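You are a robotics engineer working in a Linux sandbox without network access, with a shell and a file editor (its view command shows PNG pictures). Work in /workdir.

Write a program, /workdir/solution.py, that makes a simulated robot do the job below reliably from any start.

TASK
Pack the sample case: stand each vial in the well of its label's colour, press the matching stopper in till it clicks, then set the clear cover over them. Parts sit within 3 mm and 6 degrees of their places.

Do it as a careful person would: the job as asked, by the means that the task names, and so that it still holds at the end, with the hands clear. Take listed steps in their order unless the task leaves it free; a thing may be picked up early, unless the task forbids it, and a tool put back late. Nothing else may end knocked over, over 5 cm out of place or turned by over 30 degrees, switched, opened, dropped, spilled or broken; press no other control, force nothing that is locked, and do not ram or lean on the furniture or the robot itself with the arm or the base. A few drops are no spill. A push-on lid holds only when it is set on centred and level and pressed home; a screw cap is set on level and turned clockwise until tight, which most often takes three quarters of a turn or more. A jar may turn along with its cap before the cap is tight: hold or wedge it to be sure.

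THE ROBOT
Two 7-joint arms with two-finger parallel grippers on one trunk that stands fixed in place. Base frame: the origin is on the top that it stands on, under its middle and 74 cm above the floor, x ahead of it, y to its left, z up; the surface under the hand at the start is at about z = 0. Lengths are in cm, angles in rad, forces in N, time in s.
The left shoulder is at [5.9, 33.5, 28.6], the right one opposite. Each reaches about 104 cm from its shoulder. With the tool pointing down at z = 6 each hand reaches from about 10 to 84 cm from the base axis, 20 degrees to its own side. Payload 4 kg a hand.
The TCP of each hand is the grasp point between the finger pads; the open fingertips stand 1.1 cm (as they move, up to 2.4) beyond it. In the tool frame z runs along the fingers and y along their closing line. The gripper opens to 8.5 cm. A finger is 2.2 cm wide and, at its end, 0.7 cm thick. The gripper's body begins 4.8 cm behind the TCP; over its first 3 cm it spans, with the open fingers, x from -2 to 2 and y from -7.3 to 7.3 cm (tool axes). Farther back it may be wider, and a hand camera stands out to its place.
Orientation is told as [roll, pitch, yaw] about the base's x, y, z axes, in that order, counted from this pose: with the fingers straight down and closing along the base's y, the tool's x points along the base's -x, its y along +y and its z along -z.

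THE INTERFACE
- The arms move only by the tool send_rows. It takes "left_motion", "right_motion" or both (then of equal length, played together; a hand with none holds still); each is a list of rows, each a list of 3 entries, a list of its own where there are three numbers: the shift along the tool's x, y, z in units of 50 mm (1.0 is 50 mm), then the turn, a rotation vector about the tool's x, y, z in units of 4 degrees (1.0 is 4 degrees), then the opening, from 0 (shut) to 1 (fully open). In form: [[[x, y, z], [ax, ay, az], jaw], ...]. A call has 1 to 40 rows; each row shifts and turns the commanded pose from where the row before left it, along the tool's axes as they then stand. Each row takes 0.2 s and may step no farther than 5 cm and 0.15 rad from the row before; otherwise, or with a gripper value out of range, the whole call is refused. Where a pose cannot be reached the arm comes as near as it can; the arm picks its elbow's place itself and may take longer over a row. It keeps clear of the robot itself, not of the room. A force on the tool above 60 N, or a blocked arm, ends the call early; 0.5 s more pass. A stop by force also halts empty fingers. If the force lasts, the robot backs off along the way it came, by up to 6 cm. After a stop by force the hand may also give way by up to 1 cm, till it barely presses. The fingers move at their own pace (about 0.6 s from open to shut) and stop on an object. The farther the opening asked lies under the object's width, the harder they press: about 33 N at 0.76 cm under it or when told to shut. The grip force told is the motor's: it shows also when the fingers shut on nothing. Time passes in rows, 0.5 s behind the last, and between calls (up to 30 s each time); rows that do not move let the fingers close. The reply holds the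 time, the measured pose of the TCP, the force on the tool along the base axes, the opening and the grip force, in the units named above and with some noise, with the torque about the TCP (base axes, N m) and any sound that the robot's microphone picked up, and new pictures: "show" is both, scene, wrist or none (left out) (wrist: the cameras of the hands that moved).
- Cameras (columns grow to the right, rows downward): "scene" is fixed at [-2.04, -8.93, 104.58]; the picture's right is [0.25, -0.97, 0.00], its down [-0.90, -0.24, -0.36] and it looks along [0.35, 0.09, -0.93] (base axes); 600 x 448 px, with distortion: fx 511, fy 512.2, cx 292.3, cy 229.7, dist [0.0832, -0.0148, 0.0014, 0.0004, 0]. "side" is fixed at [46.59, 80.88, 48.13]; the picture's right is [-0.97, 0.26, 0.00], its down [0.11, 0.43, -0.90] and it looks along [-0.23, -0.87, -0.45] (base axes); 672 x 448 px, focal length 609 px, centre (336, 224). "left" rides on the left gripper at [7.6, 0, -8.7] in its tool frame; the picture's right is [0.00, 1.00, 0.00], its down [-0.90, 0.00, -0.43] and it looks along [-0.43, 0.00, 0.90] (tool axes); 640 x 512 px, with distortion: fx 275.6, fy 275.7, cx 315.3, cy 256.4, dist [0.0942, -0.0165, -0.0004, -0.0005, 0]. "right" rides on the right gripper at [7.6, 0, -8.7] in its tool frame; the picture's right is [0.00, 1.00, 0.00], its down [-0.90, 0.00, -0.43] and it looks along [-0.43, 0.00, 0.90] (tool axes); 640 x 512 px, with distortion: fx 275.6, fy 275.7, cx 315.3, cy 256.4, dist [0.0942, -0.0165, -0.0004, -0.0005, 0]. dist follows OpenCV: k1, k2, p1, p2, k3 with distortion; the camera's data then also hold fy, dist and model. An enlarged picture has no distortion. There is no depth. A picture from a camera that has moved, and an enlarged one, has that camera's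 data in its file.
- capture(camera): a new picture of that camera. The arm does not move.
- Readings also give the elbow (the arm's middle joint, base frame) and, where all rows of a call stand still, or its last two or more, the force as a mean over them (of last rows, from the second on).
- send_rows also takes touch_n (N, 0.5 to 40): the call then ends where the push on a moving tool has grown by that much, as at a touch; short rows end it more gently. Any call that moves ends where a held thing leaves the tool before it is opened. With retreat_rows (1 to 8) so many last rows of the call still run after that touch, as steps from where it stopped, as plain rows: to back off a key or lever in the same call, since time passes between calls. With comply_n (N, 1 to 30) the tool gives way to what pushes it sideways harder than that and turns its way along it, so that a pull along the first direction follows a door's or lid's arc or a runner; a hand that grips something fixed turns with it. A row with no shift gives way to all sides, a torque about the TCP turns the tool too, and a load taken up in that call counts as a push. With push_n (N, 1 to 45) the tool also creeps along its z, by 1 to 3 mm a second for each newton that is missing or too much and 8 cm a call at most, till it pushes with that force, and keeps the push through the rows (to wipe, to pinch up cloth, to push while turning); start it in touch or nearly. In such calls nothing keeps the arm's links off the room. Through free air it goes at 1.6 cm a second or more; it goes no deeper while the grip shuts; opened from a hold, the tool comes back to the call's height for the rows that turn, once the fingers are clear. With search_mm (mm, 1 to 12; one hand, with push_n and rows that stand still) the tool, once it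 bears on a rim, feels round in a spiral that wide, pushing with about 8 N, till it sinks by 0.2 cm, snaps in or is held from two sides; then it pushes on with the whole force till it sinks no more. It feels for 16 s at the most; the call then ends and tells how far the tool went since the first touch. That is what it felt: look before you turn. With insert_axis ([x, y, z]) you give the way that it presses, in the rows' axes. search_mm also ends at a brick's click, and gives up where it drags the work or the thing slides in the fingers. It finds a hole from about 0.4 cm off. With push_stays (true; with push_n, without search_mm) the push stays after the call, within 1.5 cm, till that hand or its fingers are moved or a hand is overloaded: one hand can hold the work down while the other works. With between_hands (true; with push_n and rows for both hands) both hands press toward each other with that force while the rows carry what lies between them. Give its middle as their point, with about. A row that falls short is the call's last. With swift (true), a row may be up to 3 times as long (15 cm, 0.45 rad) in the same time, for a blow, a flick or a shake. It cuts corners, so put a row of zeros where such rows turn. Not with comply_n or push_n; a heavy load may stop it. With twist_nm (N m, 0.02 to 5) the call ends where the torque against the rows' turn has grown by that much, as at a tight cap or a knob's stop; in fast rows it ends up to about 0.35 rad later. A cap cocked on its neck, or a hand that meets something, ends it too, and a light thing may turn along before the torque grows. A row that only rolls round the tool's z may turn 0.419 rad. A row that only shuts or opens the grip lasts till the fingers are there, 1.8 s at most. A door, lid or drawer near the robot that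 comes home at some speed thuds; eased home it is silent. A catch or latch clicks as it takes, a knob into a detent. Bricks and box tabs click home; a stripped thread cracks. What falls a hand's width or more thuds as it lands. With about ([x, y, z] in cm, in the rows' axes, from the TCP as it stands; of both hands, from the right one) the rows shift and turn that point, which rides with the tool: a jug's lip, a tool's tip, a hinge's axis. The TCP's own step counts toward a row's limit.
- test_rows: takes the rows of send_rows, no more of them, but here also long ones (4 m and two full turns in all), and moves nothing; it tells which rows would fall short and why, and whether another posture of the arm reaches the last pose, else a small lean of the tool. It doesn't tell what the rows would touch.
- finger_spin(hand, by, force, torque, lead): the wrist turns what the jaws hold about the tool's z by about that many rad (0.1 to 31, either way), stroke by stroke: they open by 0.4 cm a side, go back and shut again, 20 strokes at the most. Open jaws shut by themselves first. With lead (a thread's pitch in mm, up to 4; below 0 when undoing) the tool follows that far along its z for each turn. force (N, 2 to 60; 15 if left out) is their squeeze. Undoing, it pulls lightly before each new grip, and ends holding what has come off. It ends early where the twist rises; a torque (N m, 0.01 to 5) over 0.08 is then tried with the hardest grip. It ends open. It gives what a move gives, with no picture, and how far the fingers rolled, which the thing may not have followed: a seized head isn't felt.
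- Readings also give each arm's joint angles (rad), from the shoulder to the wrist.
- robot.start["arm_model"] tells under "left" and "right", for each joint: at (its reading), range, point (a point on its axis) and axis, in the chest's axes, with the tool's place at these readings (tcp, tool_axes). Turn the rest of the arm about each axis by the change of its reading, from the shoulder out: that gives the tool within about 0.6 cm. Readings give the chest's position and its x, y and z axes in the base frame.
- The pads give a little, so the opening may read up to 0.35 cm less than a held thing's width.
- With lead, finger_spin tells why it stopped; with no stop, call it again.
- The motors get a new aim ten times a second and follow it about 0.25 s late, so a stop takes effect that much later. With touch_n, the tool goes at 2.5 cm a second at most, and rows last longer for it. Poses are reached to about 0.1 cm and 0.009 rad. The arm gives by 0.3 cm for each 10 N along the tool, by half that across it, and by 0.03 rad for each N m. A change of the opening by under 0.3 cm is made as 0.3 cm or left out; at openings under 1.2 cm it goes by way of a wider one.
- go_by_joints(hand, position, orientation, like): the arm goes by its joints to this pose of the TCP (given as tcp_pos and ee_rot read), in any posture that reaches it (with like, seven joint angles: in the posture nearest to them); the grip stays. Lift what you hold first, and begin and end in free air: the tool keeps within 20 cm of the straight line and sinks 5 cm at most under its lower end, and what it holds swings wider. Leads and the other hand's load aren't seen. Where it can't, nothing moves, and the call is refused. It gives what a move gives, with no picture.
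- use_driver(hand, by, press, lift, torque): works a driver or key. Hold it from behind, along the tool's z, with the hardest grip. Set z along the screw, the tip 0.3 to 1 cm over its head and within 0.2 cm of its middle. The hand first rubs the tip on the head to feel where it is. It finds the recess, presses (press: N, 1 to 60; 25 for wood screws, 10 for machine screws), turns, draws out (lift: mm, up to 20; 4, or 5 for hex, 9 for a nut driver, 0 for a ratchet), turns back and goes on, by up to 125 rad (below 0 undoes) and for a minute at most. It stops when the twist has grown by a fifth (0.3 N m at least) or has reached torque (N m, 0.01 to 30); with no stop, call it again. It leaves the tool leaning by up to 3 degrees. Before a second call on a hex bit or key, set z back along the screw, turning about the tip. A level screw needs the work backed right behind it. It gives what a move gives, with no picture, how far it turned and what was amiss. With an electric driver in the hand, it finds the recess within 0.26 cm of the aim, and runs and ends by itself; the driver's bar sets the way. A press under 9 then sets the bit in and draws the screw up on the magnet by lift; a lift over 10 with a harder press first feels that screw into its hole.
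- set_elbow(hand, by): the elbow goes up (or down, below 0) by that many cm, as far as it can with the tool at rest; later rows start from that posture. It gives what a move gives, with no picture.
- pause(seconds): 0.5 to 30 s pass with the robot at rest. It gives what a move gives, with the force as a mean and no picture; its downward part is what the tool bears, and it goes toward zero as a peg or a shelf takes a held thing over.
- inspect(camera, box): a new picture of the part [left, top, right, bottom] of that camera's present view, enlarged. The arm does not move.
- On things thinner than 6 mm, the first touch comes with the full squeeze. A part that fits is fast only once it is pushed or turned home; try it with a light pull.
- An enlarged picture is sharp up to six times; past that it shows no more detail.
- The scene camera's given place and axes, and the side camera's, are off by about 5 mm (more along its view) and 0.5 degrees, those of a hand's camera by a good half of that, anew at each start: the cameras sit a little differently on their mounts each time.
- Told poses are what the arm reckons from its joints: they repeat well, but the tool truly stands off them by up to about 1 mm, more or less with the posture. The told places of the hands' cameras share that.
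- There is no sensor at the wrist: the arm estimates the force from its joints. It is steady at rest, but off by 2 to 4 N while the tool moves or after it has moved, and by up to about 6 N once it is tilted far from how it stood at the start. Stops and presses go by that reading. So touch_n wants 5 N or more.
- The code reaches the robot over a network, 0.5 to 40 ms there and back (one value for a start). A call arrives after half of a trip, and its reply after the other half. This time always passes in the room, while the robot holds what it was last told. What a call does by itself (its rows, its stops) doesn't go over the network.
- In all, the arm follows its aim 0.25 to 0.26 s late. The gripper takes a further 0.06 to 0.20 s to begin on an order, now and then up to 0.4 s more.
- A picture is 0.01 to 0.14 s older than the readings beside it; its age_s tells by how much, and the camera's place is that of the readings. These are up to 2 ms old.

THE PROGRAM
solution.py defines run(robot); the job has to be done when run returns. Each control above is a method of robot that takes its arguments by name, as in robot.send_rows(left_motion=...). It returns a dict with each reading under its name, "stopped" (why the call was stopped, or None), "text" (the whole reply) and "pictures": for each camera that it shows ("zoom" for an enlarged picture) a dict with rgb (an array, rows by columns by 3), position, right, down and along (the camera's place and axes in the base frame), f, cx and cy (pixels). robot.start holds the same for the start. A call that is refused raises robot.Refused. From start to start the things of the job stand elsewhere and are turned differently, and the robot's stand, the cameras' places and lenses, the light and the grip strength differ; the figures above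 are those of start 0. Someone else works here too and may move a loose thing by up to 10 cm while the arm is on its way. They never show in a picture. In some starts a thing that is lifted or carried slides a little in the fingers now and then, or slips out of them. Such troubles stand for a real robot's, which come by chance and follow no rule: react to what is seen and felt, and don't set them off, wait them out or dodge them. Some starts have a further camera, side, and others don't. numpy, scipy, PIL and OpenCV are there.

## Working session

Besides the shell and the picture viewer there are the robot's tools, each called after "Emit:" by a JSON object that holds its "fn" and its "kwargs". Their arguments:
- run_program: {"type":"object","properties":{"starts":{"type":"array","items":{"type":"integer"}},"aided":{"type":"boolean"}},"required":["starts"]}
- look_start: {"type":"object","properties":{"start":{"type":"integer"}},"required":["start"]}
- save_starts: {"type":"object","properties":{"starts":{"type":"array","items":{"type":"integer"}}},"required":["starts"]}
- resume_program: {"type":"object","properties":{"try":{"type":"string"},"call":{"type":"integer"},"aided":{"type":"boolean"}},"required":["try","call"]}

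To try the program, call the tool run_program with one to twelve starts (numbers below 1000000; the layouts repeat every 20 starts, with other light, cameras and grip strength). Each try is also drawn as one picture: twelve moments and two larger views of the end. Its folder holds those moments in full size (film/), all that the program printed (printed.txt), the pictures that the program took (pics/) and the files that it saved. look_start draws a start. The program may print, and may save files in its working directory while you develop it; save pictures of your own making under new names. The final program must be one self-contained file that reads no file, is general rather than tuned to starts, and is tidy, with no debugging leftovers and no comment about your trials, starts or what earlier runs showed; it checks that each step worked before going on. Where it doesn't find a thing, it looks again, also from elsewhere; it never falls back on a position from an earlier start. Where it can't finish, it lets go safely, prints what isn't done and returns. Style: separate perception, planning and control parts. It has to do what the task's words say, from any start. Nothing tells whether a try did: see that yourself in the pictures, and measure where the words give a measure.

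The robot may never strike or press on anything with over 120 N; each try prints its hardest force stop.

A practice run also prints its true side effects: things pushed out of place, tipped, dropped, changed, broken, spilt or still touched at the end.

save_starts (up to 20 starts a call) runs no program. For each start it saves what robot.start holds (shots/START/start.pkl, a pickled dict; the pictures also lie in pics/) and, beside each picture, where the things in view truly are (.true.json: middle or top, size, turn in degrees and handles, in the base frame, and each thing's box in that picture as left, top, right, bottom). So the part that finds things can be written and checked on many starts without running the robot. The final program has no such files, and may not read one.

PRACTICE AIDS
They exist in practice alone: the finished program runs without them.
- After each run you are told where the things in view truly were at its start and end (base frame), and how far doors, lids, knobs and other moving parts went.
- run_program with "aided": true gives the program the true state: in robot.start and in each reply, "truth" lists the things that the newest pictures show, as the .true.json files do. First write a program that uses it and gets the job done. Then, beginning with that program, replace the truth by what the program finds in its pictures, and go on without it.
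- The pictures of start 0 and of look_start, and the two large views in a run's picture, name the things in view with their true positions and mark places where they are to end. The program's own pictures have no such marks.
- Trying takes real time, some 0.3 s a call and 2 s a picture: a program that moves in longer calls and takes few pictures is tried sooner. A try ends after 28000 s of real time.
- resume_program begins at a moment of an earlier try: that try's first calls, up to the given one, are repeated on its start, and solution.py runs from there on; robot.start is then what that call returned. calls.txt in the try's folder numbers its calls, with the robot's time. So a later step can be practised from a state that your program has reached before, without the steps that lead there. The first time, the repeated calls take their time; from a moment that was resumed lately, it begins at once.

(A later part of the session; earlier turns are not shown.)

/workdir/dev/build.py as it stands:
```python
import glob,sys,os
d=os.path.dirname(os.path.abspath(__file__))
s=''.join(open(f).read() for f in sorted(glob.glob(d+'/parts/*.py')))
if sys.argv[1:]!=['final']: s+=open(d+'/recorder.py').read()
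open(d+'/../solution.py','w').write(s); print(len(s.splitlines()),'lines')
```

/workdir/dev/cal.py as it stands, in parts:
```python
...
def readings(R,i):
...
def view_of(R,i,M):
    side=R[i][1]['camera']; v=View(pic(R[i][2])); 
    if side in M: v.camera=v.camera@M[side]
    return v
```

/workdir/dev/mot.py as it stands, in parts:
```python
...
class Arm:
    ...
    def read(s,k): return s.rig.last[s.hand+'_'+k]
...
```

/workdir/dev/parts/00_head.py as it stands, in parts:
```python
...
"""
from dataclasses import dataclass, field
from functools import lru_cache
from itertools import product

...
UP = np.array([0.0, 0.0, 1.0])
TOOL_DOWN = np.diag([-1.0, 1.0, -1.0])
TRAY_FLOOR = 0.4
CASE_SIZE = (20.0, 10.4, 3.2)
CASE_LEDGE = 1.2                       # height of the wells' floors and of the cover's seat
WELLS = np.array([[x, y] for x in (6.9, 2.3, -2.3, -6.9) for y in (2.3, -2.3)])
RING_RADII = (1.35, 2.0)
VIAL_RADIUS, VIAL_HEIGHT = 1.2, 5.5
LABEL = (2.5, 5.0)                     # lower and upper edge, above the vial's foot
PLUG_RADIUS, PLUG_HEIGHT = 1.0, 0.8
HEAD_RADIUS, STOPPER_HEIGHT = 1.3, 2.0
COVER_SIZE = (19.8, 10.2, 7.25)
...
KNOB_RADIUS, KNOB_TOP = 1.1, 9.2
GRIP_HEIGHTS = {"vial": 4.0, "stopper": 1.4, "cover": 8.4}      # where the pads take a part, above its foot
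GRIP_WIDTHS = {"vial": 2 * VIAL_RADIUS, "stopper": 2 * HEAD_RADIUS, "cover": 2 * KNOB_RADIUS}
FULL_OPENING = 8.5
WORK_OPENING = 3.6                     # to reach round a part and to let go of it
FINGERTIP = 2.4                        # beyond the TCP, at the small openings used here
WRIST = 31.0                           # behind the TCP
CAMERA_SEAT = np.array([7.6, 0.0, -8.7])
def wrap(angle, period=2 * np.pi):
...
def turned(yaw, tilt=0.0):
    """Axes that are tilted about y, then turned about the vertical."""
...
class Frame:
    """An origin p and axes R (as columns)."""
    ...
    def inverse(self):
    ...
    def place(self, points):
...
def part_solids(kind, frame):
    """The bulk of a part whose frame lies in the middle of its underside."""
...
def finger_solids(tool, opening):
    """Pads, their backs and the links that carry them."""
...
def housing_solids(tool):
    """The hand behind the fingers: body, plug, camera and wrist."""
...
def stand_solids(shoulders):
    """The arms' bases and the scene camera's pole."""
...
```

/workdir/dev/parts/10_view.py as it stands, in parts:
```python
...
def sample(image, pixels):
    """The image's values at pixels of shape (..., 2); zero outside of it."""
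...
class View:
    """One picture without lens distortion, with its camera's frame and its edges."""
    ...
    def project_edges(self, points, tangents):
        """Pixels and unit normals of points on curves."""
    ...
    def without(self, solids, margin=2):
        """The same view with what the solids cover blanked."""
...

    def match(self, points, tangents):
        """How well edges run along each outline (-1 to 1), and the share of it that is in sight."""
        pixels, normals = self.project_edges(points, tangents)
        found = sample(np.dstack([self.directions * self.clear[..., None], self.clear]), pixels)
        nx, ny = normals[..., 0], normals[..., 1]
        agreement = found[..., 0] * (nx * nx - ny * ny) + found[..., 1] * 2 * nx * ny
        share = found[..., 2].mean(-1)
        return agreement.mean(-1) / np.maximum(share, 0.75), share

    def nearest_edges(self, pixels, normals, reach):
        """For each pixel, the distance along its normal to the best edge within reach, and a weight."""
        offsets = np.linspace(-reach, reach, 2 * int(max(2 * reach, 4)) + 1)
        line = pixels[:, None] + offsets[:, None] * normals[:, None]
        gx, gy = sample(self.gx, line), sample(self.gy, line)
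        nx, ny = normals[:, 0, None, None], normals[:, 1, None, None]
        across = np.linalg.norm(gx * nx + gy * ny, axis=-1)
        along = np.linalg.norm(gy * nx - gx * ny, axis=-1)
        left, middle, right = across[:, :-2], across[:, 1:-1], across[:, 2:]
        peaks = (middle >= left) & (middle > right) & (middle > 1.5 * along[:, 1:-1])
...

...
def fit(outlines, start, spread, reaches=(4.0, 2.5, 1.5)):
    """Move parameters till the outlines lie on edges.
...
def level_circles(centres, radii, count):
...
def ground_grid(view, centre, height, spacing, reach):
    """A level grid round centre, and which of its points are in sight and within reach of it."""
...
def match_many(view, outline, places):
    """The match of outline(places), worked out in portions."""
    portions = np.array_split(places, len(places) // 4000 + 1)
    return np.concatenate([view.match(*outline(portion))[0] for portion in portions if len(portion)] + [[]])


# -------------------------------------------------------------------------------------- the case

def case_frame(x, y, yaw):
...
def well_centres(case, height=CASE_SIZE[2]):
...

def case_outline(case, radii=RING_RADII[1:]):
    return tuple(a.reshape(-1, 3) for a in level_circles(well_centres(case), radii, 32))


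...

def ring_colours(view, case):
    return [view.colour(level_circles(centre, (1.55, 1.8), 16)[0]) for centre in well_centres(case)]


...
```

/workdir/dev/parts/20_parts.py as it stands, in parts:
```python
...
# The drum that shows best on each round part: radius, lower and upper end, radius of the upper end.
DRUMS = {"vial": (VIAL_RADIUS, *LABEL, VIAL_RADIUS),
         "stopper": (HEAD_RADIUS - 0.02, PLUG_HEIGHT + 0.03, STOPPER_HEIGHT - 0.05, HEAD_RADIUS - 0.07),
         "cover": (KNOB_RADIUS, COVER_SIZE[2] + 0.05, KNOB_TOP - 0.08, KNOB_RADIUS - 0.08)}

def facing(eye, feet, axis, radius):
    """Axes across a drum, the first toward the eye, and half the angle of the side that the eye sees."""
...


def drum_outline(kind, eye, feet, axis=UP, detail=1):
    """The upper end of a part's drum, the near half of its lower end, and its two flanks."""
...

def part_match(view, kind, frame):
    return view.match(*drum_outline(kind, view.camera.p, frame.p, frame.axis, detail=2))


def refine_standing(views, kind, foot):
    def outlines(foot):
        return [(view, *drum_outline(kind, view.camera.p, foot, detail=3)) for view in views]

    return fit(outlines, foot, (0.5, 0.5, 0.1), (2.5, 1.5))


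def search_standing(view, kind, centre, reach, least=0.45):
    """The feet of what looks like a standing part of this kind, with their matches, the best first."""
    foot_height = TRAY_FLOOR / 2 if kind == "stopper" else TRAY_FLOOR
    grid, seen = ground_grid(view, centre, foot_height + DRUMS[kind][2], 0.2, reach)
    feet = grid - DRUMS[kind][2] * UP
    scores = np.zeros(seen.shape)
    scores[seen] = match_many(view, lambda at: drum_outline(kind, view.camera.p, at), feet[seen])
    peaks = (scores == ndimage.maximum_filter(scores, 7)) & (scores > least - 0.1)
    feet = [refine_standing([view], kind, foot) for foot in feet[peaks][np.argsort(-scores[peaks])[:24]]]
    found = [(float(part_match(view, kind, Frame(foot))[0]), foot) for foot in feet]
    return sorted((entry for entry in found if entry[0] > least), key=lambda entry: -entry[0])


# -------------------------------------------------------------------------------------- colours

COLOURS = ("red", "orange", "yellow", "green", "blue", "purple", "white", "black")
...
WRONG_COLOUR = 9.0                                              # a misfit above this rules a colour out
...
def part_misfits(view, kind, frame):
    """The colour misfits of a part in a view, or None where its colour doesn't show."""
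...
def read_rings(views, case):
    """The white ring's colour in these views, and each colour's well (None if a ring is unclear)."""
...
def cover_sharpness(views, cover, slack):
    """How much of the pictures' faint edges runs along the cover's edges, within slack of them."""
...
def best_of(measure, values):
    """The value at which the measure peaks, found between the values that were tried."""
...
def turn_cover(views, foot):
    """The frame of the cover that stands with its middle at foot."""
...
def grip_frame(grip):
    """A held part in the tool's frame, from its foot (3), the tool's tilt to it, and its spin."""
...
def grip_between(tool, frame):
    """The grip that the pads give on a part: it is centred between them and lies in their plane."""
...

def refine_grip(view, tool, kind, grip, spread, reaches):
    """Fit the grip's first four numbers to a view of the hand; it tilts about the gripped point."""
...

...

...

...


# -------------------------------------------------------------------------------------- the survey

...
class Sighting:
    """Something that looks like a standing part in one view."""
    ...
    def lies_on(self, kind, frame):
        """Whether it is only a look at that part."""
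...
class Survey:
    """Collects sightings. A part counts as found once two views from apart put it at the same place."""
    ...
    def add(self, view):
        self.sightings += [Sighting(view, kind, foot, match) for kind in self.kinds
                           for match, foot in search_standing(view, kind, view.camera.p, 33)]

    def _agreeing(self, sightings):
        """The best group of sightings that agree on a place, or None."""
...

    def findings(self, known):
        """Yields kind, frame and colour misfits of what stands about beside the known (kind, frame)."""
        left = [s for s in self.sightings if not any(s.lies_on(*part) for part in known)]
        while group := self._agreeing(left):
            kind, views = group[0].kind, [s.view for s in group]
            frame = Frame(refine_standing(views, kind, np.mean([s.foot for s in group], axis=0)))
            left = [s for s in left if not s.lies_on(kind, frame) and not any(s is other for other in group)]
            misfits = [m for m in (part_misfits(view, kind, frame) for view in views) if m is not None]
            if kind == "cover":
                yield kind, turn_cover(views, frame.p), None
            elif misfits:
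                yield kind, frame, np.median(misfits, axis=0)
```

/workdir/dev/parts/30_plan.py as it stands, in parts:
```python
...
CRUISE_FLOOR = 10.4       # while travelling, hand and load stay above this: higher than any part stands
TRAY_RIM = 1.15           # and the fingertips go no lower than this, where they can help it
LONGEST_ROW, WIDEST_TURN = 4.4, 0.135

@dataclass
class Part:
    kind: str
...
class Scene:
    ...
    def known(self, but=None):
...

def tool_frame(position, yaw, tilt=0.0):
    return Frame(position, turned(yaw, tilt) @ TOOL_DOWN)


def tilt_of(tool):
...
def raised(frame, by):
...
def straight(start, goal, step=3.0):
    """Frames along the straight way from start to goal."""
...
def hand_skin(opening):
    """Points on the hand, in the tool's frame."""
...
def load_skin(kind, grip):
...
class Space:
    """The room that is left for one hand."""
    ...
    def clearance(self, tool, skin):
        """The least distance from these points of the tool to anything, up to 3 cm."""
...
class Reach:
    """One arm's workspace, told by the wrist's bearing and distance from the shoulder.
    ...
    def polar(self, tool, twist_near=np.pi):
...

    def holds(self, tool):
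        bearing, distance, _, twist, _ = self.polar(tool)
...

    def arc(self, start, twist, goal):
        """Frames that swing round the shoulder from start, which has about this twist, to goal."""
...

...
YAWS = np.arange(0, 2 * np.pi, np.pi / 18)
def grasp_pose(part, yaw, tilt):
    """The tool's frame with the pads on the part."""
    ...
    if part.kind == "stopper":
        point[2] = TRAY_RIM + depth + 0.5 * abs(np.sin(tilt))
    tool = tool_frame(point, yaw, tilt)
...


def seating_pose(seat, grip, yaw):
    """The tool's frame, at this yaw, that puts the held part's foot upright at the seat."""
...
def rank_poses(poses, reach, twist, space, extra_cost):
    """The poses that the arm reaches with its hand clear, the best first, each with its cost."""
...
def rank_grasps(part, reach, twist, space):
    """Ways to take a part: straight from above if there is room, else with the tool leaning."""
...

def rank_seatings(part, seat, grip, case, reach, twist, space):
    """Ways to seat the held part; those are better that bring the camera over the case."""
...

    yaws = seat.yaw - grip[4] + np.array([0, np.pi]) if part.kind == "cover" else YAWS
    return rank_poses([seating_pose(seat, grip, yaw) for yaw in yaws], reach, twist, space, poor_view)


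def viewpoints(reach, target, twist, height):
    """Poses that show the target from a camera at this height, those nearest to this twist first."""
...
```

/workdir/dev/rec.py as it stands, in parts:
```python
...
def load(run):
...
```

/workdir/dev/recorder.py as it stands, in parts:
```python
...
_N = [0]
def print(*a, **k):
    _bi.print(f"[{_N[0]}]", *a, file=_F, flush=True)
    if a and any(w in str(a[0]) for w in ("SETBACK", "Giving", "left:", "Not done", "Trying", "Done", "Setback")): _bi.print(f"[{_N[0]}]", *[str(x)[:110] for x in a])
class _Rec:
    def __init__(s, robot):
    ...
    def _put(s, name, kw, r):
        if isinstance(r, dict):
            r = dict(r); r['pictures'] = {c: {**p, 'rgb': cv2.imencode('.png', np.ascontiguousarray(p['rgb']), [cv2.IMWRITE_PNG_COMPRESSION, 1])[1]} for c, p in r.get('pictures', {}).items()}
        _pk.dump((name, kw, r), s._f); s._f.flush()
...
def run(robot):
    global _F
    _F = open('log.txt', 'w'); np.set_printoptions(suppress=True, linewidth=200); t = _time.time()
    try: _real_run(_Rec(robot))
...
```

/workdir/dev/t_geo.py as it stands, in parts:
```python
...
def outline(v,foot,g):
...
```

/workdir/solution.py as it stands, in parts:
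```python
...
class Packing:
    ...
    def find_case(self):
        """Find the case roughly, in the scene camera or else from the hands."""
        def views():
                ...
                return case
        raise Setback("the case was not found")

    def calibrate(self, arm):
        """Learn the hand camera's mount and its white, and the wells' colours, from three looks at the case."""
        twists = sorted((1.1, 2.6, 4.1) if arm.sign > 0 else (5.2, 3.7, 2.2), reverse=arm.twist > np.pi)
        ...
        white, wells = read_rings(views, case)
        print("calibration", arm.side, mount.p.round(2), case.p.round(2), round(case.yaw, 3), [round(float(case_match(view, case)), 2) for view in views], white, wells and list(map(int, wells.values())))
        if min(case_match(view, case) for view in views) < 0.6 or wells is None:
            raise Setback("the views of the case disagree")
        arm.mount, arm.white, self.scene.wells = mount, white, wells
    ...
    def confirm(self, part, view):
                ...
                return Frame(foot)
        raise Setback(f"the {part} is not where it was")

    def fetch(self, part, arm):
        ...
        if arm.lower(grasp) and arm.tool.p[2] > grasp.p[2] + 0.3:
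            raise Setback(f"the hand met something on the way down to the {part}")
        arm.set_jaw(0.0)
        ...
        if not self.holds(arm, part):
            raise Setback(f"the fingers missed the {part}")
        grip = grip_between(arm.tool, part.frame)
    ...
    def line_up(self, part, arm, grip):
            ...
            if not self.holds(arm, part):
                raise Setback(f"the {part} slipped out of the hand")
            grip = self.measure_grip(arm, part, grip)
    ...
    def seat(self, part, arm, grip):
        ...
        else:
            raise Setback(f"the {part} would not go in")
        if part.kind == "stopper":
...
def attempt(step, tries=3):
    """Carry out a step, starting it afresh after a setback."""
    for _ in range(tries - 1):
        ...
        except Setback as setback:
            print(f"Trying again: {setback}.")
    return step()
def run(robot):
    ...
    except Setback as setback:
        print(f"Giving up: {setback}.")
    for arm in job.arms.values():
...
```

View /workdir/view/a.png

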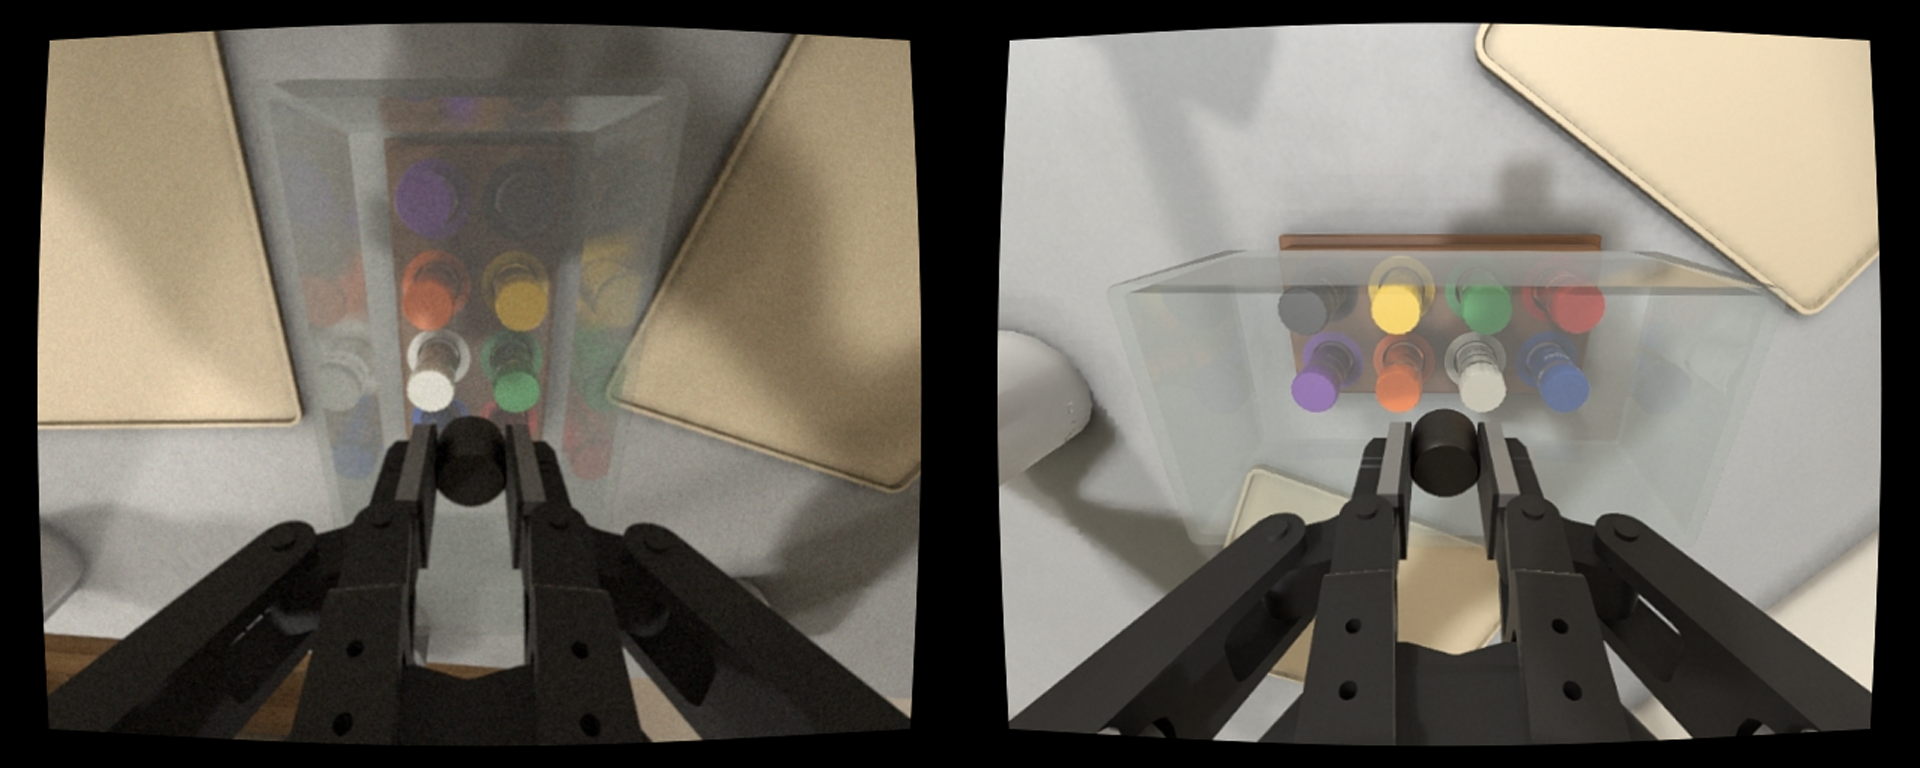

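```bash
cd /workdir && cp -r dev/parts dev/parts_v1 && python3 - <<'E'
import re
def sub(f,a,b,cnt=1):
    s=open(f).read(); assert a in s,(f,a[:60]); open(f,'w').write(s.replace(a,b,cnt))
def cut(f,a,b,new):
    s=open(f).read(); i=s.index(a); j=s.index(b,i) if b else len(s); open(f,'w').write(s[:i]+new+s[j:])
H='dev/parts/00_head.py'; V='dev/parts/10_view.py'; P='dev/parts/20_parts.py'; L='dev/parts/30_plan.py'; C='dev/parts/40_control.py'
sub(H,"HEAD_RADIUS, STOPPER_HEIGHT = 1.3, 2.0","HEAD_RADIUS, TOP_RADIUS, STOPPER_HEIGHT = 1.3, 1.185, 2.0")
sub(H,"LABEL = (2.5, 5.0) ","LABEL = (2.43, 5.0)")
sub(H,"GRIP_HEIGHTS =",'HEIGHTS = {"vial": VIAL_HEIGHT, "stopper": STOPPER_HEIGHT, "cover": KNOB_TOP}\nGRIP_HEIGHTS =')
# ---- case
cut(V,"def case_outline(case","def ring_colours",'''def flat(outline):
    return tuple(a.reshape(-1, 3) for a in outline)


def case_outline(case):
    return flat(level_circles(well_centres(case), RING_RADII[1:], 32))


def stopper_tops(contents):
    return np.array([frame.place(STOPPER_HEIGHT * UP) for kind, frame in contents if kind == "stopper"]).reshape(-1, 3)


def refine_case(view, case, contents=()):
    """Fit the case by its rings and its stoppers' tops; gives it and its match.

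    contents lists the kind of each packed part and its frame in the case.
    """
    rings = view.without([solid for kind, frame in contents for solid in part_solids(kind, case @ frame)], 1)
    tops = stopper_tops(contents)

    def outlines(q):
        marks = [(rings, *case_outline(case_frame(*q)))]
        if len(tops):
            marks.append((view, *flat(level_circles(case_frame(*q).place(tops), (TOP_RADIUS,), 16))))
        return marks

    found = fit(outlines, (*case.p[:2], case.yaw), (1.0, 1.0, 0.1))
    return case_frame(*found), max(seen.match(*marks, least_share=0.2) for seen, *marks in outlines(found))


def search_case(view, reach, yaw_near=0.0, contents=()):
    """The best place for the case within reach of the camera, and its match."""
    spacing = 0.25
    marks = [(CASE_SIZE[2], RING_RADII, WELLS)]
    marks += [(tops[0, 2], (TOP_RADIUS,), tops[:, :2]) for tops in [stopper_tops(contents)] if len(tops)]
    maps = []
    for height, radii, places in marks:
        grid, seen = ground_grid(view, view.camera.p, height, spacing, reach)
        scores = np.zeros(seen.shape, np.float32)
        scores[seen] = match_many(view, lambda centres: level_circles(centres, radii, 12), grid[seen])
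        maps.append((cv2.GaussianBlur(np.maximum(scores, 0) ** 2, (0, 0), 0.7), places))
    best = (-1.0, None)
    for yaw in yaw_near + np.arange(-np.pi / 2, np.pi / 2, 0.03):
        total = sum(np.roll(scores, -shift, axis=(0, 1)) for scores, places in maps
                    for shift in np.round(places @ turned(yaw)[:2, :2].T / spacing).astype(int))
        if total.max() > best[0]:
            best = (total.max(), case_frame(*grid.reshape(-1, 3)[total.argmax(), :2], yaw))
    return refine_case(view, best[1], contents)


''')
cut(V,"    def match(self","    def nearest_edges",'''    def match(self, points, tangents, least_share=0.75):
        """How well edges run along each outline, from -1 to 1; it counts less if little of it is in sight."""
        pixels, normals = self.project_edges(points, tangents)
        found = sample(np.dstack([self.directions * self.clear[..., None], self.clear]), pixels)
        nx, ny = normals[..., 0], normals[..., 1]
        agreement = found[..., 0] * (nx * nx - ny * ny) + found[..., 1] * 2 * nx * ny
        return agreement.mean(-1) / np.maximum(found[..., 2].mean(-1), least_share)

''')
sub(V,"view.match(*outline(portion))[0]","view.match(*outline(portion))")
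# ---- round parts
cut(P,'DRUMS = {','def facing','''DRUMS = {"vial": (1.205, *LABEL, 1.205), "stopper": (1.262, 0.79, STOPPER_HEIGHT, TOP_RADIUS),
         "cover": (KNOB_RADIUS, 7.27, 9.18, 0.95)}


''')
cut(P,"def part_match(","# ------------------------------------------------------------------------------------",'''def part_match(view, kind, frame):
    return float(view.match(*drum_outline(kind, view.camera.p, frame.p, frame.axis, detail=2)))


def refine_standing(views, kind, foot):
    """Fit a standing part's foot; only several views can tell its height."""
    def outlines(foot):
        return [(view, *drum_outline(kind, view.camera.p, foot, detail=3)) for view in views]

    return fit(outlines, foot, (0.5, 0.5, 0.1 if len(views) == 1 else 0.5), (2.5, 1.5))


def search_standing(view, kind, centre, reach, least=0.45):
    """The feet of what looks like a standing part round centre, with their matches, the best first."""
    grid, seen = ground_grid(view, centre, centre[2] + DRUMS[kind][2], 0.2, reach)
    feet = grid - DRUMS[kind][2] * UP
    scores = np.zeros(seen.shape)
    scores[seen] = match_many(view, lambda at: drum_outline(kind, view.camera.p, at), feet[seen])
    peaks = (scores == ndimage.maximum_filter(scores, 7)) & (scores > least - 0.1)
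    feet = [refine_standing([view], kind, foot) for foot in feet[peaks][np.argsort(-scores[peaks])[:24]]]
    found = [(part_match(view, kind, Frame(foot)), foot) for foot in feet]
    return sorted((entry for entry in found if entry[0] > least), key=lambda entry: -entry[0])


''')
cut(P,"def refine_grip(","# ------------------------------------------------------------------------------------",'''def slid(kind, grip, change):
    """The grip after the part has shifted (3) and has tilted (1) about the point where it is held."""
    pivot = GRIP_HEIGHTS[kind] * UP
    moved = grip + np.append(change, 0.0)
    moved[:3] += grip_frame(grip).R @ pivot - grip_frame(moved).R @ pivot
    return moved


def search_grip(view, tool, kind, grip):
    """Look for the held part all over the pads, in case it has slid."""
    shifts = np.array([(x, 0.0, z) for x in np.arange(-1.0, 1.01, 0.1) for z in np.arange(-1.0, 2.01, 0.1)])
    best = (-np.inf, None)
    for tilt in np.arange(-0.6, 0.61, 0.05):
        frame = tool @ grip_frame(slid(kind, grip, (0, 0, 0, tilt)))
        scores = view.match(*drum_outline(kind, view.camera.p, frame.p + shifts @ tool.R.T, frame.axis, detail=2))
        scores = scores - 0.15 * np.linalg.norm(shifts, axis=1) - 0.4 * abs(tilt)
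        if scores.max() > best[0]:
            best = (scores.max(), np.append(shifts[scores.argmax()], tilt))
    return slid(kind, grip, best[1])


def refine_grip(view, tool, kind, grip):
    """Fit the grip to an enlarged view of the fingers; gives it and its match."""
    def outlines(change):
        frame = tool @ grip_frame(slid(kind, grip, change))
        return [(view, *drum_outline(kind, view.camera.p, frame.p, frame.axis, detail=6))]

    grip = slid(kind, grip, fit(outlines, np.zeros(4), (0.25, 0.15, 0.25, 0.06), (14.0, 9.0, 6.0, 3.5)))
    return grip, part_match(view, kind, tool @ grip_frame(grip))


''')
sub(P,'''        self.sightings += [Sighting(view, kind, foot, match) for kind in self.kinds
                           for match, foot in search_standing(view, kind, view.camera.p, 33)]''','''        below = np.append(view.camera.p[:2], 0.6 * TRAY_FLOOR)
        self.sightings += [Sighting(view, kind, foot, match) for kind in self.kinds
                           for match, foot in search_standing(view, kind, below, 33)]''')
cut(P,"    def findings(self",None,'''    def findings(self, known):
        """Yields kind, frame and colour misfits (a list) of what stands about beside the known (kind, frame)."""
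        left = [s for s in self.sightings if not any(s.lies_on(*part) for part in known)]
        while group := self._agreeing(left):
            kind, views = group[0].kind, [s.view for s in group]
            frame = Frame(refine_standing(views, kind, np.mean([s.foot for s in group], axis=0)))
            left = [s for s in left if not s.lies_on(kind, frame) and not any(s is other for other in group)]
            misfits = [m for m in (part_misfits(view, kind, frame) for view in views) if m is not None]
            if kind == "cover":
                yield kind, turn_cover(views, frame.p), []
            elif misfits and np.median(misfits, axis=0).min() < WRONG_COLOUR:
                yield kind, frame, [np.median(misfits, axis=0)]

''')
# ---- planning
cut(L,"@dataclass\nclass Part","def tool_frame",'''KINDS = {"vial": COLOURS, "stopper": COLOURS, "cover": ("clear",)}       # in the order of packing


@dataclass(eq=False)
class Part:
    kind: str
    frame: Frame              # where it is; for a part in the hand, where it was taken from
    evidence: list            # its colour misfits in each look at it
    colour: str = "clear"
    failures: int = 0

    def __str__(self):
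        return f"{self.colour} {self.kind}"

    @property
    def misfits(self):
        return np.minimum(self.evidence, 30.0).mean(0)


class Scene:
    """What is known of the case and its parts."""

    def __init__(self, shoulders, hands):
        self.stand = stand_solids([shoulder[:2] for shoulder in shoulders])
        self.case = None
        self.wells = None
        self.loose, self.packed = [], []
        self.bounds = np.array([(-7.0, -55.0), (59.0, 55.0)])      # where a hand is clear of the walls
        self.widen(hands, 8.0)

    def widen(self, places, margin):
        places = np.array(places).reshape(-1, 3)[:, :2]
        corners = np.concatenate([self.bounds, places - margin, places + margin])
        self.bounds = np.array([corners.min(0), corners.max(0)])

    def wanted(self, kind):
        """The colours of this kind that are not packed yet."""
        return [c for c in KINDS[kind] if not any((part.kind, part.colour) == (kind, c) for part in self.packed)]

    def named(self, kind, held=()):
        """Share out the wanted colours among the parts of a kind; gives those that got one that fits."""
        parts, colours = [part for part in [*self.loose, *held] if part.kind == kind], self.wanted(kind)
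        if kind == "cover" or not parts:
            return parts[:len(colours)]
        misfits = np.array([part.misfits[[COLOURS.index(colour) for colour in colours]] for part in parts])
        named = []
        for row, column in zip(*linear_sum_assignment(misfits)):
            parts[row].colour = colours[column]
            named += [parts[row]] * bool(misfits[row, column] < WRONG_COLOUR)
        return named

    def unfound(self, kind):
        return len(self.wanted(kind)) - len(self.named(kind))

    def ready_for(self, part):
        """Whether all is packed that has to go in before this part."""
        if part.kind == "cover":
            return not self.wanted("stopper")
        return part.kind == "vial" or part.colour not in self.wanted("vial")

    def seat(self, part):
        """The part's frame when it is packed."""
        if part.kind == "cover":
            return raised(self.case, CASE_LEDGE)
        height = CASE_LEDGE + (VIAL_HEIGHT - PLUG_HEIGHT if part.kind == "stopper" else 0.0)
        return Frame(well_centres(self.case, height)[self.wells[part.colour]])

    def contents(self):
        return [(part.kind, self.case.inverse() @ part.frame) for part in self.packed if part.kind != "cover"]

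    def move_case(self, case):
        self.case = case
        for part in self.packed:
            part.frame = self.seat(part)

    def case_solids(self):
        """The case with all that is packed."""
        return [] if self.case is None else part_solids("case", self.case) + solids_of(self.packed)

    def space(self, but=None, further=()):
        loose = solids_of(part for part in self.loose if part is not but)
        return Space(self.stand + self.case_solids() + loose + list(further), self.bounds)


def solids_of(parts):
    return [solid for part in parts for solid in part_solids(part.kind, part.frame)]


''')
cut(L,"    def arc(self","YAWS = ",'''    def arc(self, start, end):
        """Frames from one set of polar values to another, spaced as widely as rows may be."""
        frames = [self.tool(*q) for q in np.linspace(start, end, 9)]
        steps = [a.inverse() @ b for a, b in zip(frames, frames[1:])]
        rows = max(max(np.linalg.norm(step.p) / LONGEST_ROW, Rotation.from_matrix(step.R).magnitude() / WIDEST_TURN)
                   for step in steps)
        return [self.tool(*q) for q in np.linspace(start, end, int(8 * rows) + 2)[1:]]

    def routes(self, start, twist, goal, skin, space):
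        """Clear ways up, round the shoulder and down to the goal: the plain and low ones first.

        A way that is not plain does its swing, its stretch or its twist before or after the rest.
        """
        sag = max(-(skin @ frame.R[2]).min() for frame in (start, goal))
        lowest = max(CRUISE_FLOOR + sag, min(start.p[2], goal.p[2]))
        needed = min(0.8, space.clearance(start, skin) - 0.1, space.clearance(goal, skin) - 0.1)
        for swing, stretch, turn in sorted(product((0.5, 0, 1), repeat=3), key=lambda shares: -shares.count(0.5)):
            for level in lowest + np.array([0.0, 2.0, 5.0, 11.0]):
                first, last = (raised(frame, max(level - frame.p[2], 0.0)) for frame in (start, goal))
                ends = self.polar(first, twist), self.polar(last)
                via = ends[0] + (ends[1] - ends[0]) * (swing, stretch, 0.5, turn, turn)
                middle = [self.arc(*ends)] if swing == stretch == turn else [self.arc(ends[0], via), self.arc(via, ends[1])]
                legs = [straight(start, first), *middle, straight(last, goal)]
                if all(space.clearance(frame, skin) > needed for leg in legs for frame in leg):
                    yield [frame for leg in legs for frame in (leg + leg[-1:] if len(leg) > 1 else leg)]
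                    break


''')
sub(L,"        point[2] = TRAY_RIM + depth + 0.5 * abs(np.sin(tilt))","        point[2] = max(TRAY_RIM + 0.5 * abs(np.sin(tilt)), part.frame.p[2] + PLUG_HEIGHT + 0.2) + depth")
sub(L,"def rank_seatings(part, seat, grip, case, reach, twist, space):","def rank_seatings(kind, seat, grip, case, reach, twist, space):")
sub(L,'''np.array([0, np.pi]) if part.kind == "cover" else YAWS
    return rank_poses([seating''','''np.array([0, np.pi]) if kind == "cover" else YAWS
    return rank_poses([seating''')
sub(L,"def viewpoints(",'''def rank_presses(top, reach, twist, space):
    """Ways to set the shut fingertips on a point."""
    return rank_poses([tool_frame(top + FINGERTIP * UP, yaw) for yaw in YAWS], reach, twist, space, lambda tool: 0.0)


def viewpoints(''')
sub(H,"from dataclasses import dataclass, field","from dataclasses import dataclass")
sub(H,"from itertools import product","from itertools import islice, product")
sub(H,"WRIST = 31.0 ","UPPER_ARM, FOREARM = 42.1, 31.4\nWRIST = 31.0 ")
sub(L,"    def holds(self, tool):",'''    def lean(self, tool):
        """The upper arm's angle from the vertical, with the elbow at its highest."""
        wrist = tool.p - WRIST * tool.axis - self.shoulder
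        stretch = np.linalg.norm(wrist)
        inner = (UPPER_ARM ** 2 + stretch ** 2 - FOREARM ** 2) / (2 * UPPER_ARM * stretch)
        return np.arccos(wrist[2] / stretch) - np.arccos(min(inner, 1.0))

    def holds(self, tool):''')
E
cat > dev/parts/40_control.py <<'E'

# ======================================================================================
# Control: the arms, their grippers and their cameras
# ======================================================================================

TOUCH = 8.0               # N: ends a guarded move


class Setback(Exception):
    """A step did not go as planned."""


class Rig:
    """The robot, its latest readings, and a count of the clicks that it has heard."""

    def __init__(self, robot):
        self.robot = robot
        self.readings = robot.start
        self.clicks = 0
        self.arms = {side: Arm(self, side) for side in ("left", "right")}

    def move(self, control, **orders):
        try:
            self.readings = getattr(self.robot, control)(**orders)
        except self.robot.Refused as refusal:
            raise Setback(f"a move was refused ({refusal})") from refusal
        self.clicks += any(sound in str(self.readings.get("heard")) for sound in ("snap", "click"))
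        return self.readings

    def other(self, arm):
        return self.arms["right" if arm.side == "left" else "left"]


class Arm:
    """One arm. Every move starts from the measured pose, so that errors don't add up."""

    def __init__(self, rig, side):
        self.rig, self.side = rig, side
        self.sign = 1 if side == "left" else -1
        start = rig.robot.start
        self.reach = Reach(np.add(start["arm_model"][side]["point"][0], start["chest position"]) * (1, 1, 0)
                           + start["chest position"][2] * UP)
        self.jaw = self.opening
        self.mount = Frame((0, 0, 0))
        self.white = None
        self.parked = False
        self.load, self.grip = None, None

    def _reading(self, name):
        return self.rig.readings[f"{self.side}_{name}"]

    @property
    def tool(self):
        axes = Rotation.from_euler("xyz", self._reading("ee_rot")).as_matrix() @ TOOL_DOWN
        return Frame(self._reading("tcp_pos"), axes)

    @property
    def opening(self):
        return self._reading("opening")

    @property
    def twist(self):
        return self.reach.polar(self.tool, np.pi - self.sign * self._reading("joint angles")[6])[3]

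    @property
    def elbow_astray(self):
        return abs(self._reading("joint angles")[2]) > 0.5

    def grips(self, kind):
        return -0.4 < self.opening - GRIP_WIDTHS[kind] < 0.25

    def solids(self):
        return finger_solids(self.tool, self.opening) + housing_solids(self.tool)

    def skin(self):
        """Points on the hand and its load, in the tool's frame."""
        hand = hand_skin(round(max(self.opening, self.jaw), 1))
        return hand if self.load is None else np.concatenate([hand, load_skin(self.load.kind, self.grip)])

    def _rows(self, path):
        rows, jaw = [], float(np.clip(self.jaw / FULL_OPENING, 0, 1))
        for before, after in zip([self.tool] + path, path):
            step = before.inverse() @ after
            turn = Rotation.from_matrix(step.R).as_rotvec(degrees=True)
            rows.append([(step.p / 5).tolist(), (turn / 4).tolist(), jaw])
        return rows

    def _send(self, rows, **options):
        self.parked = False
        return self.rig.move("send_rows", **{f"{self.side}_motion": rows}, **options)

    def can_follow(self, path):
        sparse = [path[i] for i in np.unique(np.linspace(0, len(path) - 1, 40).round().astype(int))]
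        try:
            reply = self.rig.robot.test_rows(**{f"{self.side}_motion": self._rows(sparse)})
        except self.rig.robot.Refused:
            return False
        return not any("fall short" in key for key in reply)

    def follow(self, path):
        """Move through free air. The last step is kept short, so that the arm arrives exactly."""
        before, goal = ([self.tool] + path)[-2:]
        near = straight(goal, before, 0.3)[0] if np.linalg.norm(goal.p - before.p) > 0.4 else goal
        rows = self._rows(path[:-1] + [near, goal, goal])
        for first in range(0, len(rows), 40):
            if self._send(rows[first:first + 40])["stopped"]:
                raise Setback(f"the {self.side} arm was stopped on its way")
        if np.linalg.norm(self.tool.p - goal.p) > 1.5:
            raise Setback(f"the {self.side} arm fell short")

    def rise(self, by):
        if by > 0.2:
            self.follow(straight(self.tool, raised(self.tool, by), 2.0))

    def right_elbow(self):
        """Bring the elbow back over the line from shoulder to wrist; it strays as the arm swings about."""
        like = np.array(self._reading("joint angles"))
        bearing = self.reach.polar(self.tool)[0]
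        like[[0, 1, 2, 4, 6]] = -self.sign * bearing, self.reach.lean(self.tool), 0, 0, self.sign * (np.pi - self.twist)
        self.rig.move("go_by_joints", hand=self.side, position=self._reading("tcp_pos"),
                      orientation=self._reading("ee_rot"), like=like.tolist())

    def lower(self, goal):
        """Line up above the goal, then go straight down to it or to a touch. Tells how far above it the hand ends."""
        above = raised(goal, max(self.tool.p[2] - goal.p[2] - 0.3, 0.0))
        rows = self._rows(straight(self.tool, above, 0.5) + straight(above, goal, 0.5))
        for first in range(0, len(rows), 40):
            if self._send(rows[first:first + 40], touch_n=TOUCH)["stopped"]:
                break
        return self.tool.p[2] - goal.p[2]

    def set_jaw(self, opening):
        self.jaw = opening
        self._send(self._rows([self.tool] * 3))

    def push(self, force, search_mm=None):
        """Press straight down with this force; with search_mm, feel round for the way in first."""
        options = {"search_mm": search_mm} if search_mm else {}
        if abs(tilt_of(self.tool)) > 0.05:
            options["insert_axis"] = (-UP @ self.tool.R).tolist()
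        self._send(self._rows([self.tool] * 5), push_n=force, **options)

    def _view(self, picture):
        view = View(picture)
        view.camera = view.camera @ self.mount
        if self.white is not None:
            view.white = self.white
        return view

    def look(self):
        """A view from the hand's camera, with both hands blanked."""
        view = self._view(self.rig.robot.capture(camera=self.side)["pictures"][self.side])
        return view.without(finger_solids(self.tool, self.opening) + self.rig.other(self).solids())

    def look_at_fingers(self):
        """An enlarged view of what lies between the fingers."""
        reply = self.rig.robot.inspect(camera=self.side, box=[225, 215, 405, 359])
        return self._view(reply["pictures"]["zoom"]).without(finger_solids(self.tool, self.opening + 0.1), 1)


class Pilot:
    """Takes the hands from place to place, one at a time and clear of all that is known."""

    def __init__(self, rig, scene):
        self.rig, self.scene = rig, scene

    def travel(self, arm, poses, hover=0.0):
        """Go to the first of the poses that the arm can get to, or to this height above it; gives that pose."""
        self.park(self.rig.other(arm))
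        return self._travel(arm, poses, hover)

    def park(self, arm):
        if not arm.parked:
            spot = (42.0, 42.0 * arm.sign, 28.0)
            twists = sorted((np.pi, np.pi + 0.9, np.pi - 0.9), key=lambda twist: abs(twist - arm.twist))
            self._travel(arm, [tool_frame(spot, arm.reach.bearing(spot) + twist) for twist in twists], 0.0)
            arm.parked = True

    def _travel(self, arm, poses, hover):
        space = self.scene.space(further=self.rig.other(arm).solids())
        self._mind_elbow(arm, space)
        skin = arm.skin()
        clear = (pose for pose in poses if space.clearance(raised(pose, hover), skin) > 0.05)
        for pose in islice(clear, 12):
            goal = raised(pose, hover)
            for path in islice(arm.reach.routes(arm.tool, arm.twist, goal, skin, space), 2):
                if arm.can_follow(path + straight(goal, pose)):
                    arm.follow(path)
                    return pose
        raise Setback(f"the {arm.side} arm found no way")

    @staticmethod
    def _mind_elbow(arm, space):
        climb = max(17.0 - arm.tool.p[2], 0.0)
        if arm.elbow_astray and arm.load is None and space.clearance(raised(arm.tool, climb), arm.skin()) > 2.5:
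            arm.rise(climb)
            print("  elbow", arm.side, arm._reading("joint angles"), arm._reading("elbow"), arm.tool.p)  # dev
            with suppress(Setback):
                arm.right_elbow()
            print("     ->", arm.side, arm._reading("joint angles"), arm._reading("elbow"), arm.tool.p)  # dev

    def look_from(self, arm, target, twist, height):
        if arm.load is None:
            arm.jaw = FULL_OPENING
        self.travel(arm, viewpoints(arm.reach, target, twist, height))
        return arm.look().without(self.scene.stand)

E
cat > dev/parts/50_task.py <<'E'

# ======================================================================================
# The task: find everything, then pack the vials, the stoppers and the cover
# ======================================================================================

HOME_SIDES = {"vial": "left", "stopper": "right", "cover": "right"}
# Spots from which each hand surveys its own side of the table: x, y to that side, twist of the left hand.
SURVEY_SPOTS = ((36, 26, 3.1), (36, 36, 4.7), (22, 20, 3.1), (20, 40, 3.8), (46, 20, 1.6), (10, 16, 3.1),
                (10, 46, 4.2), (40, 46, 4.7), (26, 30, 1.2), (34, 4, 3.1), (48, 34, 4.7), (16, 6, 4.2))
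TWISTS = (3.1, 1.5, 4.7)                                         # for looks at one place from three sides
FETCH_HOVERS = {"vial": 7.0, "stopper": 9.0, "cover": 4.5}       # above the grasp, for a first look
SEAT_HOVERS = {"vial": 6.3, "stopper": 2.4, "cover": 7.6}        # above the seat, for the last look
SEATED = 0.45                                                    # a part that stops higher than this is not in
SETBACKS = 12                                                    # put up with for each kind of part


def attempt(step, tries=3):
    """Carry out a step, starting it afresh after a setback."""
    for _ in range(tries - 1):
        try:
            return step()
        except Setback as setback:
            print(f"Trying again: {setback}.")
    return step()


class Scout:
    """Moves the cameras about and keeps the scene up to date."""

    def __init__(self, rig, scene, pilot):
        self.rig, self.scene, self.pilot = rig, scene, pilot

    def explore(self):
        self.scene.move_case(self.find_case())
        for side in ("right", "left"):
            arm = self.rig.arms[side]
            views = attempt(lambda: self.calibrate(arm))
            self.survey([kind for kind in KINDS if HOME_SIDES[kind] == side], self.spots(arm), views)
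            self.scene.widen([part.frame.p for part in self.scene.loose], 17.0)

    def find_case(self):
        """Find the case roughly, in the scene camera or else from the hands."""
        def views():
            yield View(self.rig.robot.start["pictures"]["scene"]), 70
            for arm in self.rig.arms.values():
                self.pilot.park(arm)
            yield View(self.rig.robot.capture(camera="scene")["pictures"]["scene"]), 70
            for arm, twist in product(self.rig.arms.values(), TWISTS):
                yield self.pilot.look_from(arm, np.array([32.0, 0.0]), twist, 34), 40

        for view, reach in views():
            case, match = search_case(view, reach)
            if match > 0.6:
                return case
        raise Setback("the case was not found")

    def calibrate(self, arm):
        """Learn the hand camera's mount and its white, and the wells' colours, from three looks at the case."""
        scene = self.scene
        twists = sorted((1.1, 2.6, 4.1) if arm.sign > 0 else (5.2, 3.7, 2.2), reverse=arm.twist > np.pi)
        views = [self.pilot.look_from(arm, scene.case.p, twist, height) for twist, height in zip(twists, (24, 30, 24))]
        cases = [search_case(view, 30, scene.case.yaw)[0] for view in views]
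        scene.move_case(cases[-1])
        mount, case = calibrate(views, cases)
        for view in views:
            view.camera = view.camera @ mount
        white, wells = read_rings(views, case)
        print("calibration", arm.side, mount.p.round(2), case.p.round(2), round(case.yaw, 3), [round(float(view.match(*case_outline(case))), 2) for view in views], white, wells and list(map(int, wells.values())))  # dev
        if min(view.match(*case_outline(case)) for view in views) < 0.6 or wells is None:
            raise Setback("the views of the case disagree")
        arm.mount, arm.white, scene.wells = mount, white, wells
        note(arm.side, mount.p, mount.R, white)  # dev
        scene.move_case(case)
        for view in views:
            view.white = white
        return views

    @staticmethod
    def spots(arm):
        return [(arm, np.array([x, arm.sign * y]), np.pi + arm.sign * (twist - np.pi)) for x, y, twist in SURVEY_SPOTS]

    def survey(self, kinds, spots, views=(), enough=0):
        """Look from these spots (arm, target, twist) till no more than enough parts of these kinds are unfound."""
        scene = self.scene
        survey = Survey([kind for kind in KINDS if scene.unfound(kind)])

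        def take(view):
            survey.add(view.without(scene.case_solids()))
            for finding in survey.findings([(part.kind, part.frame) for part in scene.loose]):
                scene.loose.append(Part(*finding))
                p = scene.loose[-1]; print("found", p.kind, p.frame.p.round(2), round(p.frame.yaw, 3), p.evidence and [(COLOURS[i], round(float(p.misfits[i]), 1)) for i in p.misfits.argsort()[:2]])  # dev

        for view in views:
            take(view)
        for arm, target, twist in spots:
            if sum(map(scene.unfound, kinds)) <= enough:
                return
            with suppress(Setback):
                take(self.pilot.look_from(arm, target, twist, 30))

    def seek(self, kind, near=None):
        """Look for one more part of this kind: round a place, or else all over the table."""
        home = self.rig.arms[HOME_SIDES[kind]]
        arms = (home, self.rig.other(home))
        if near is None:
            spots = self.spots(arms[0]) + self.spots(arms[1])
        else:
            spots = [(arm, near, twist) for arm in arms for twist in TWISTS]
        self.survey([kind], spots, enough=max(self.scene.unfound(kind) - 1, 0))

    def locate(self, part, views):
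        """Find a loose part again, about where it was, in close views; the last of them is new."""
        view = views[-1]
        found = search_standing(view, part.kind, part.frame.p, 1.0, least=0.35)
        if not found:
            raise Setback(f"the {part} is not where it was")
        agreeing = [seen for seen in views if np.linalg.norm(found[0][1] - part.frame.p) < 0.6] or [view]
        foot = refine_standing(agreeing, part.kind, found[0][1])
        print("  locate", foot.round(2), round(found[0][0], 2), len(agreeing))  # dev
        part.frame = turn_cover(agreeing, foot) if part.kind == "cover" else Frame(foot)
        self.read_colour(part, view, part.frame)

    @staticmethod
    def read_colour(part, view, frame):
        misfits = None if part.kind == "cover" else part_misfits(view, part.kind, frame)
        if misfits is not None:
            part.evidence.append(misfits)
            print("  colour", [(COLOURS[i], round(float(misfits[i]), 1)) for i in misfits.argsort()[:2]])  # dev

    def track_case(self, arm, view):
        """Update the case's place from a view, or from higher up if need be; tells how far it had moved."""
        scene, before = self.scene, self.scene.case

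        def candidates():
            yield refine_case(view, before, scene.contents())
            yield search_case(view, 30, before.yaw, scene.contents())
            for twist in TWISTS:
                yield search_case(self.pilot.look_from(arm, before.p, twist, 32), 30, before.yaw, scene.contents())

        for case, match in candidates():
            print("  case", case.p.round(2), round(case.yaw, 4), round(float(match), 2))  # dev
            if match > 0.45:
                scene.move_case(case)
                return np.abs(well_centres(case) - well_centres(before)).max()
        raise Setback("the case was not found")

    def sees_seated(self, arm, part):
        """Whether the part shows in its seat, from where the hand is or from elsewhere."""
        def views():
            yield arm.look()
            for twist in TWISTS:
                yield self.pilot.look_from(arm, self.scene.case.p, twist, 26)

        for view in views():
            self.track_case(arm, view)
            seat = self.scene.seat(part).p
            found = search_standing(view, part.kind, seat, 0.5, least=0.3)
            print("  seated", found and (round(found[0][0], 2), (found[0][1] - seat).round(2)))  # dev
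            if found and np.linalg.norm(found[0][1] - seat) < 0.5:
                return True
        return False


class Packer:
    """Fetches the parts and seats them."""

    def __init__(self, robot):
        self.rig = Rig(robot)
        self.arms = list(self.rig.arms.values())
        self.scene = Scene([arm.reach.shoulder for arm in self.arms], [arm.tool.p for arm in self.arms])
        self.pilot = Pilot(self.rig, self.scene)
        self.scout = Scout(self.rig, self.scene, self.pilot)

    # ---------------------------------------------------------------------------------- fetching

    def choose(self, kind):
        """The part to pack next and the ways (cost, arm, pose) to take it, the best first; None if there is none."""
        scene, home = self.scene, self.rig.arms[HOME_SIDES[kind]]
        parts = [part for part in scene.named(kind) if scene.ready_for(part) and part.failures < 3]
        ways = {part: [] for part in sorted(parts, key=lambda part: part.failures)}
        for (arm, surcharge), part in product(((home, 0.0), (self.rig.other(home), 1.0)), ways):
            ranked = rank_grasps(part, arm.reach, arm.twist, scene.space(but=part))
            ways[part] += [(cost + surcharge + 3 * part.failures, arm, pose) for cost, pose in ranked]
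            ways[part].sort(key=lambda way: way[0])
            if ranked and ways[part][0][0] < 1.0:
                return part, ways[part]
        return min(((part, ways[part]) for part in ways if ways[part]), key=lambda entry: entry[1][0][0], default=None)

    def approach(self, part, ways):
        """Bring a hand over the part; gives that arm and its grasp."""
        for arm in dict.fromkeys(arm for _, arm, _ in ways):
            arm.jaw = WORK_OPENING
            with suppress(Setback):
                poses = [pose for _, hand, pose in ways if hand is arm]
                return arm, self.pilot.travel(arm, poses, FETCH_HOVERS[part.kind])
        part.failures += 1
        raise Setback(f"no hand gets to the {part}")

    def fetch(self, part, ways):
        """Take the part, looking at it from above and again from close by; gives the arm that holds it."""
        scene = self.scene
        arm, grasp = self.approach(part, ways)
        scene.loose.remove(part)
        views = []
        for gap in (HEIGHTS[part.kind] - GRIP_HEIGHTS[part.kind] + 1.7, 0.0):
            views.append(arm.look().without(scene.stand))
            yaw_before = part.frame.yaw
            self.scout.locate(part, views)
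            grasp = grasp_pose(part, grasp.yaw + wrap(part.frame.yaw - yaw_before, np.pi), tilt_of(grasp))
            if arm.lower(raised(grasp, gap)) > 0.3:
                raise Setback(f"the hand met something on the way down to the {part}")
        print("  grasp", arm.side, grasp.p.round(2), round(grasp.yaw, 2), round(tilt_of(grasp), 2), round(scene.space().clearance(grasp, hand_skin(WORK_OPENING)), 2))  # dev
        arm.set_jaw(0.0)
        if not arm.grips(part.kind):
            raise Setback(f"the fingers missed the {part}")
        arm.load, arm.grip = part, grip_between(arm.tool, part.frame)
        view = self.measure_grip(arm)
        self.scout.read_colour(part, view, arm.tool @ grip_frame(arm.grip))
        if part not in scene.named(part.kind, held=[part]) or not scene.ready_for(part):
            raise Setback(f"the {part.kind} in the hand has no place to go")
        return arm

    @staticmethod
    def measure_grip(arm, wide_view=None):
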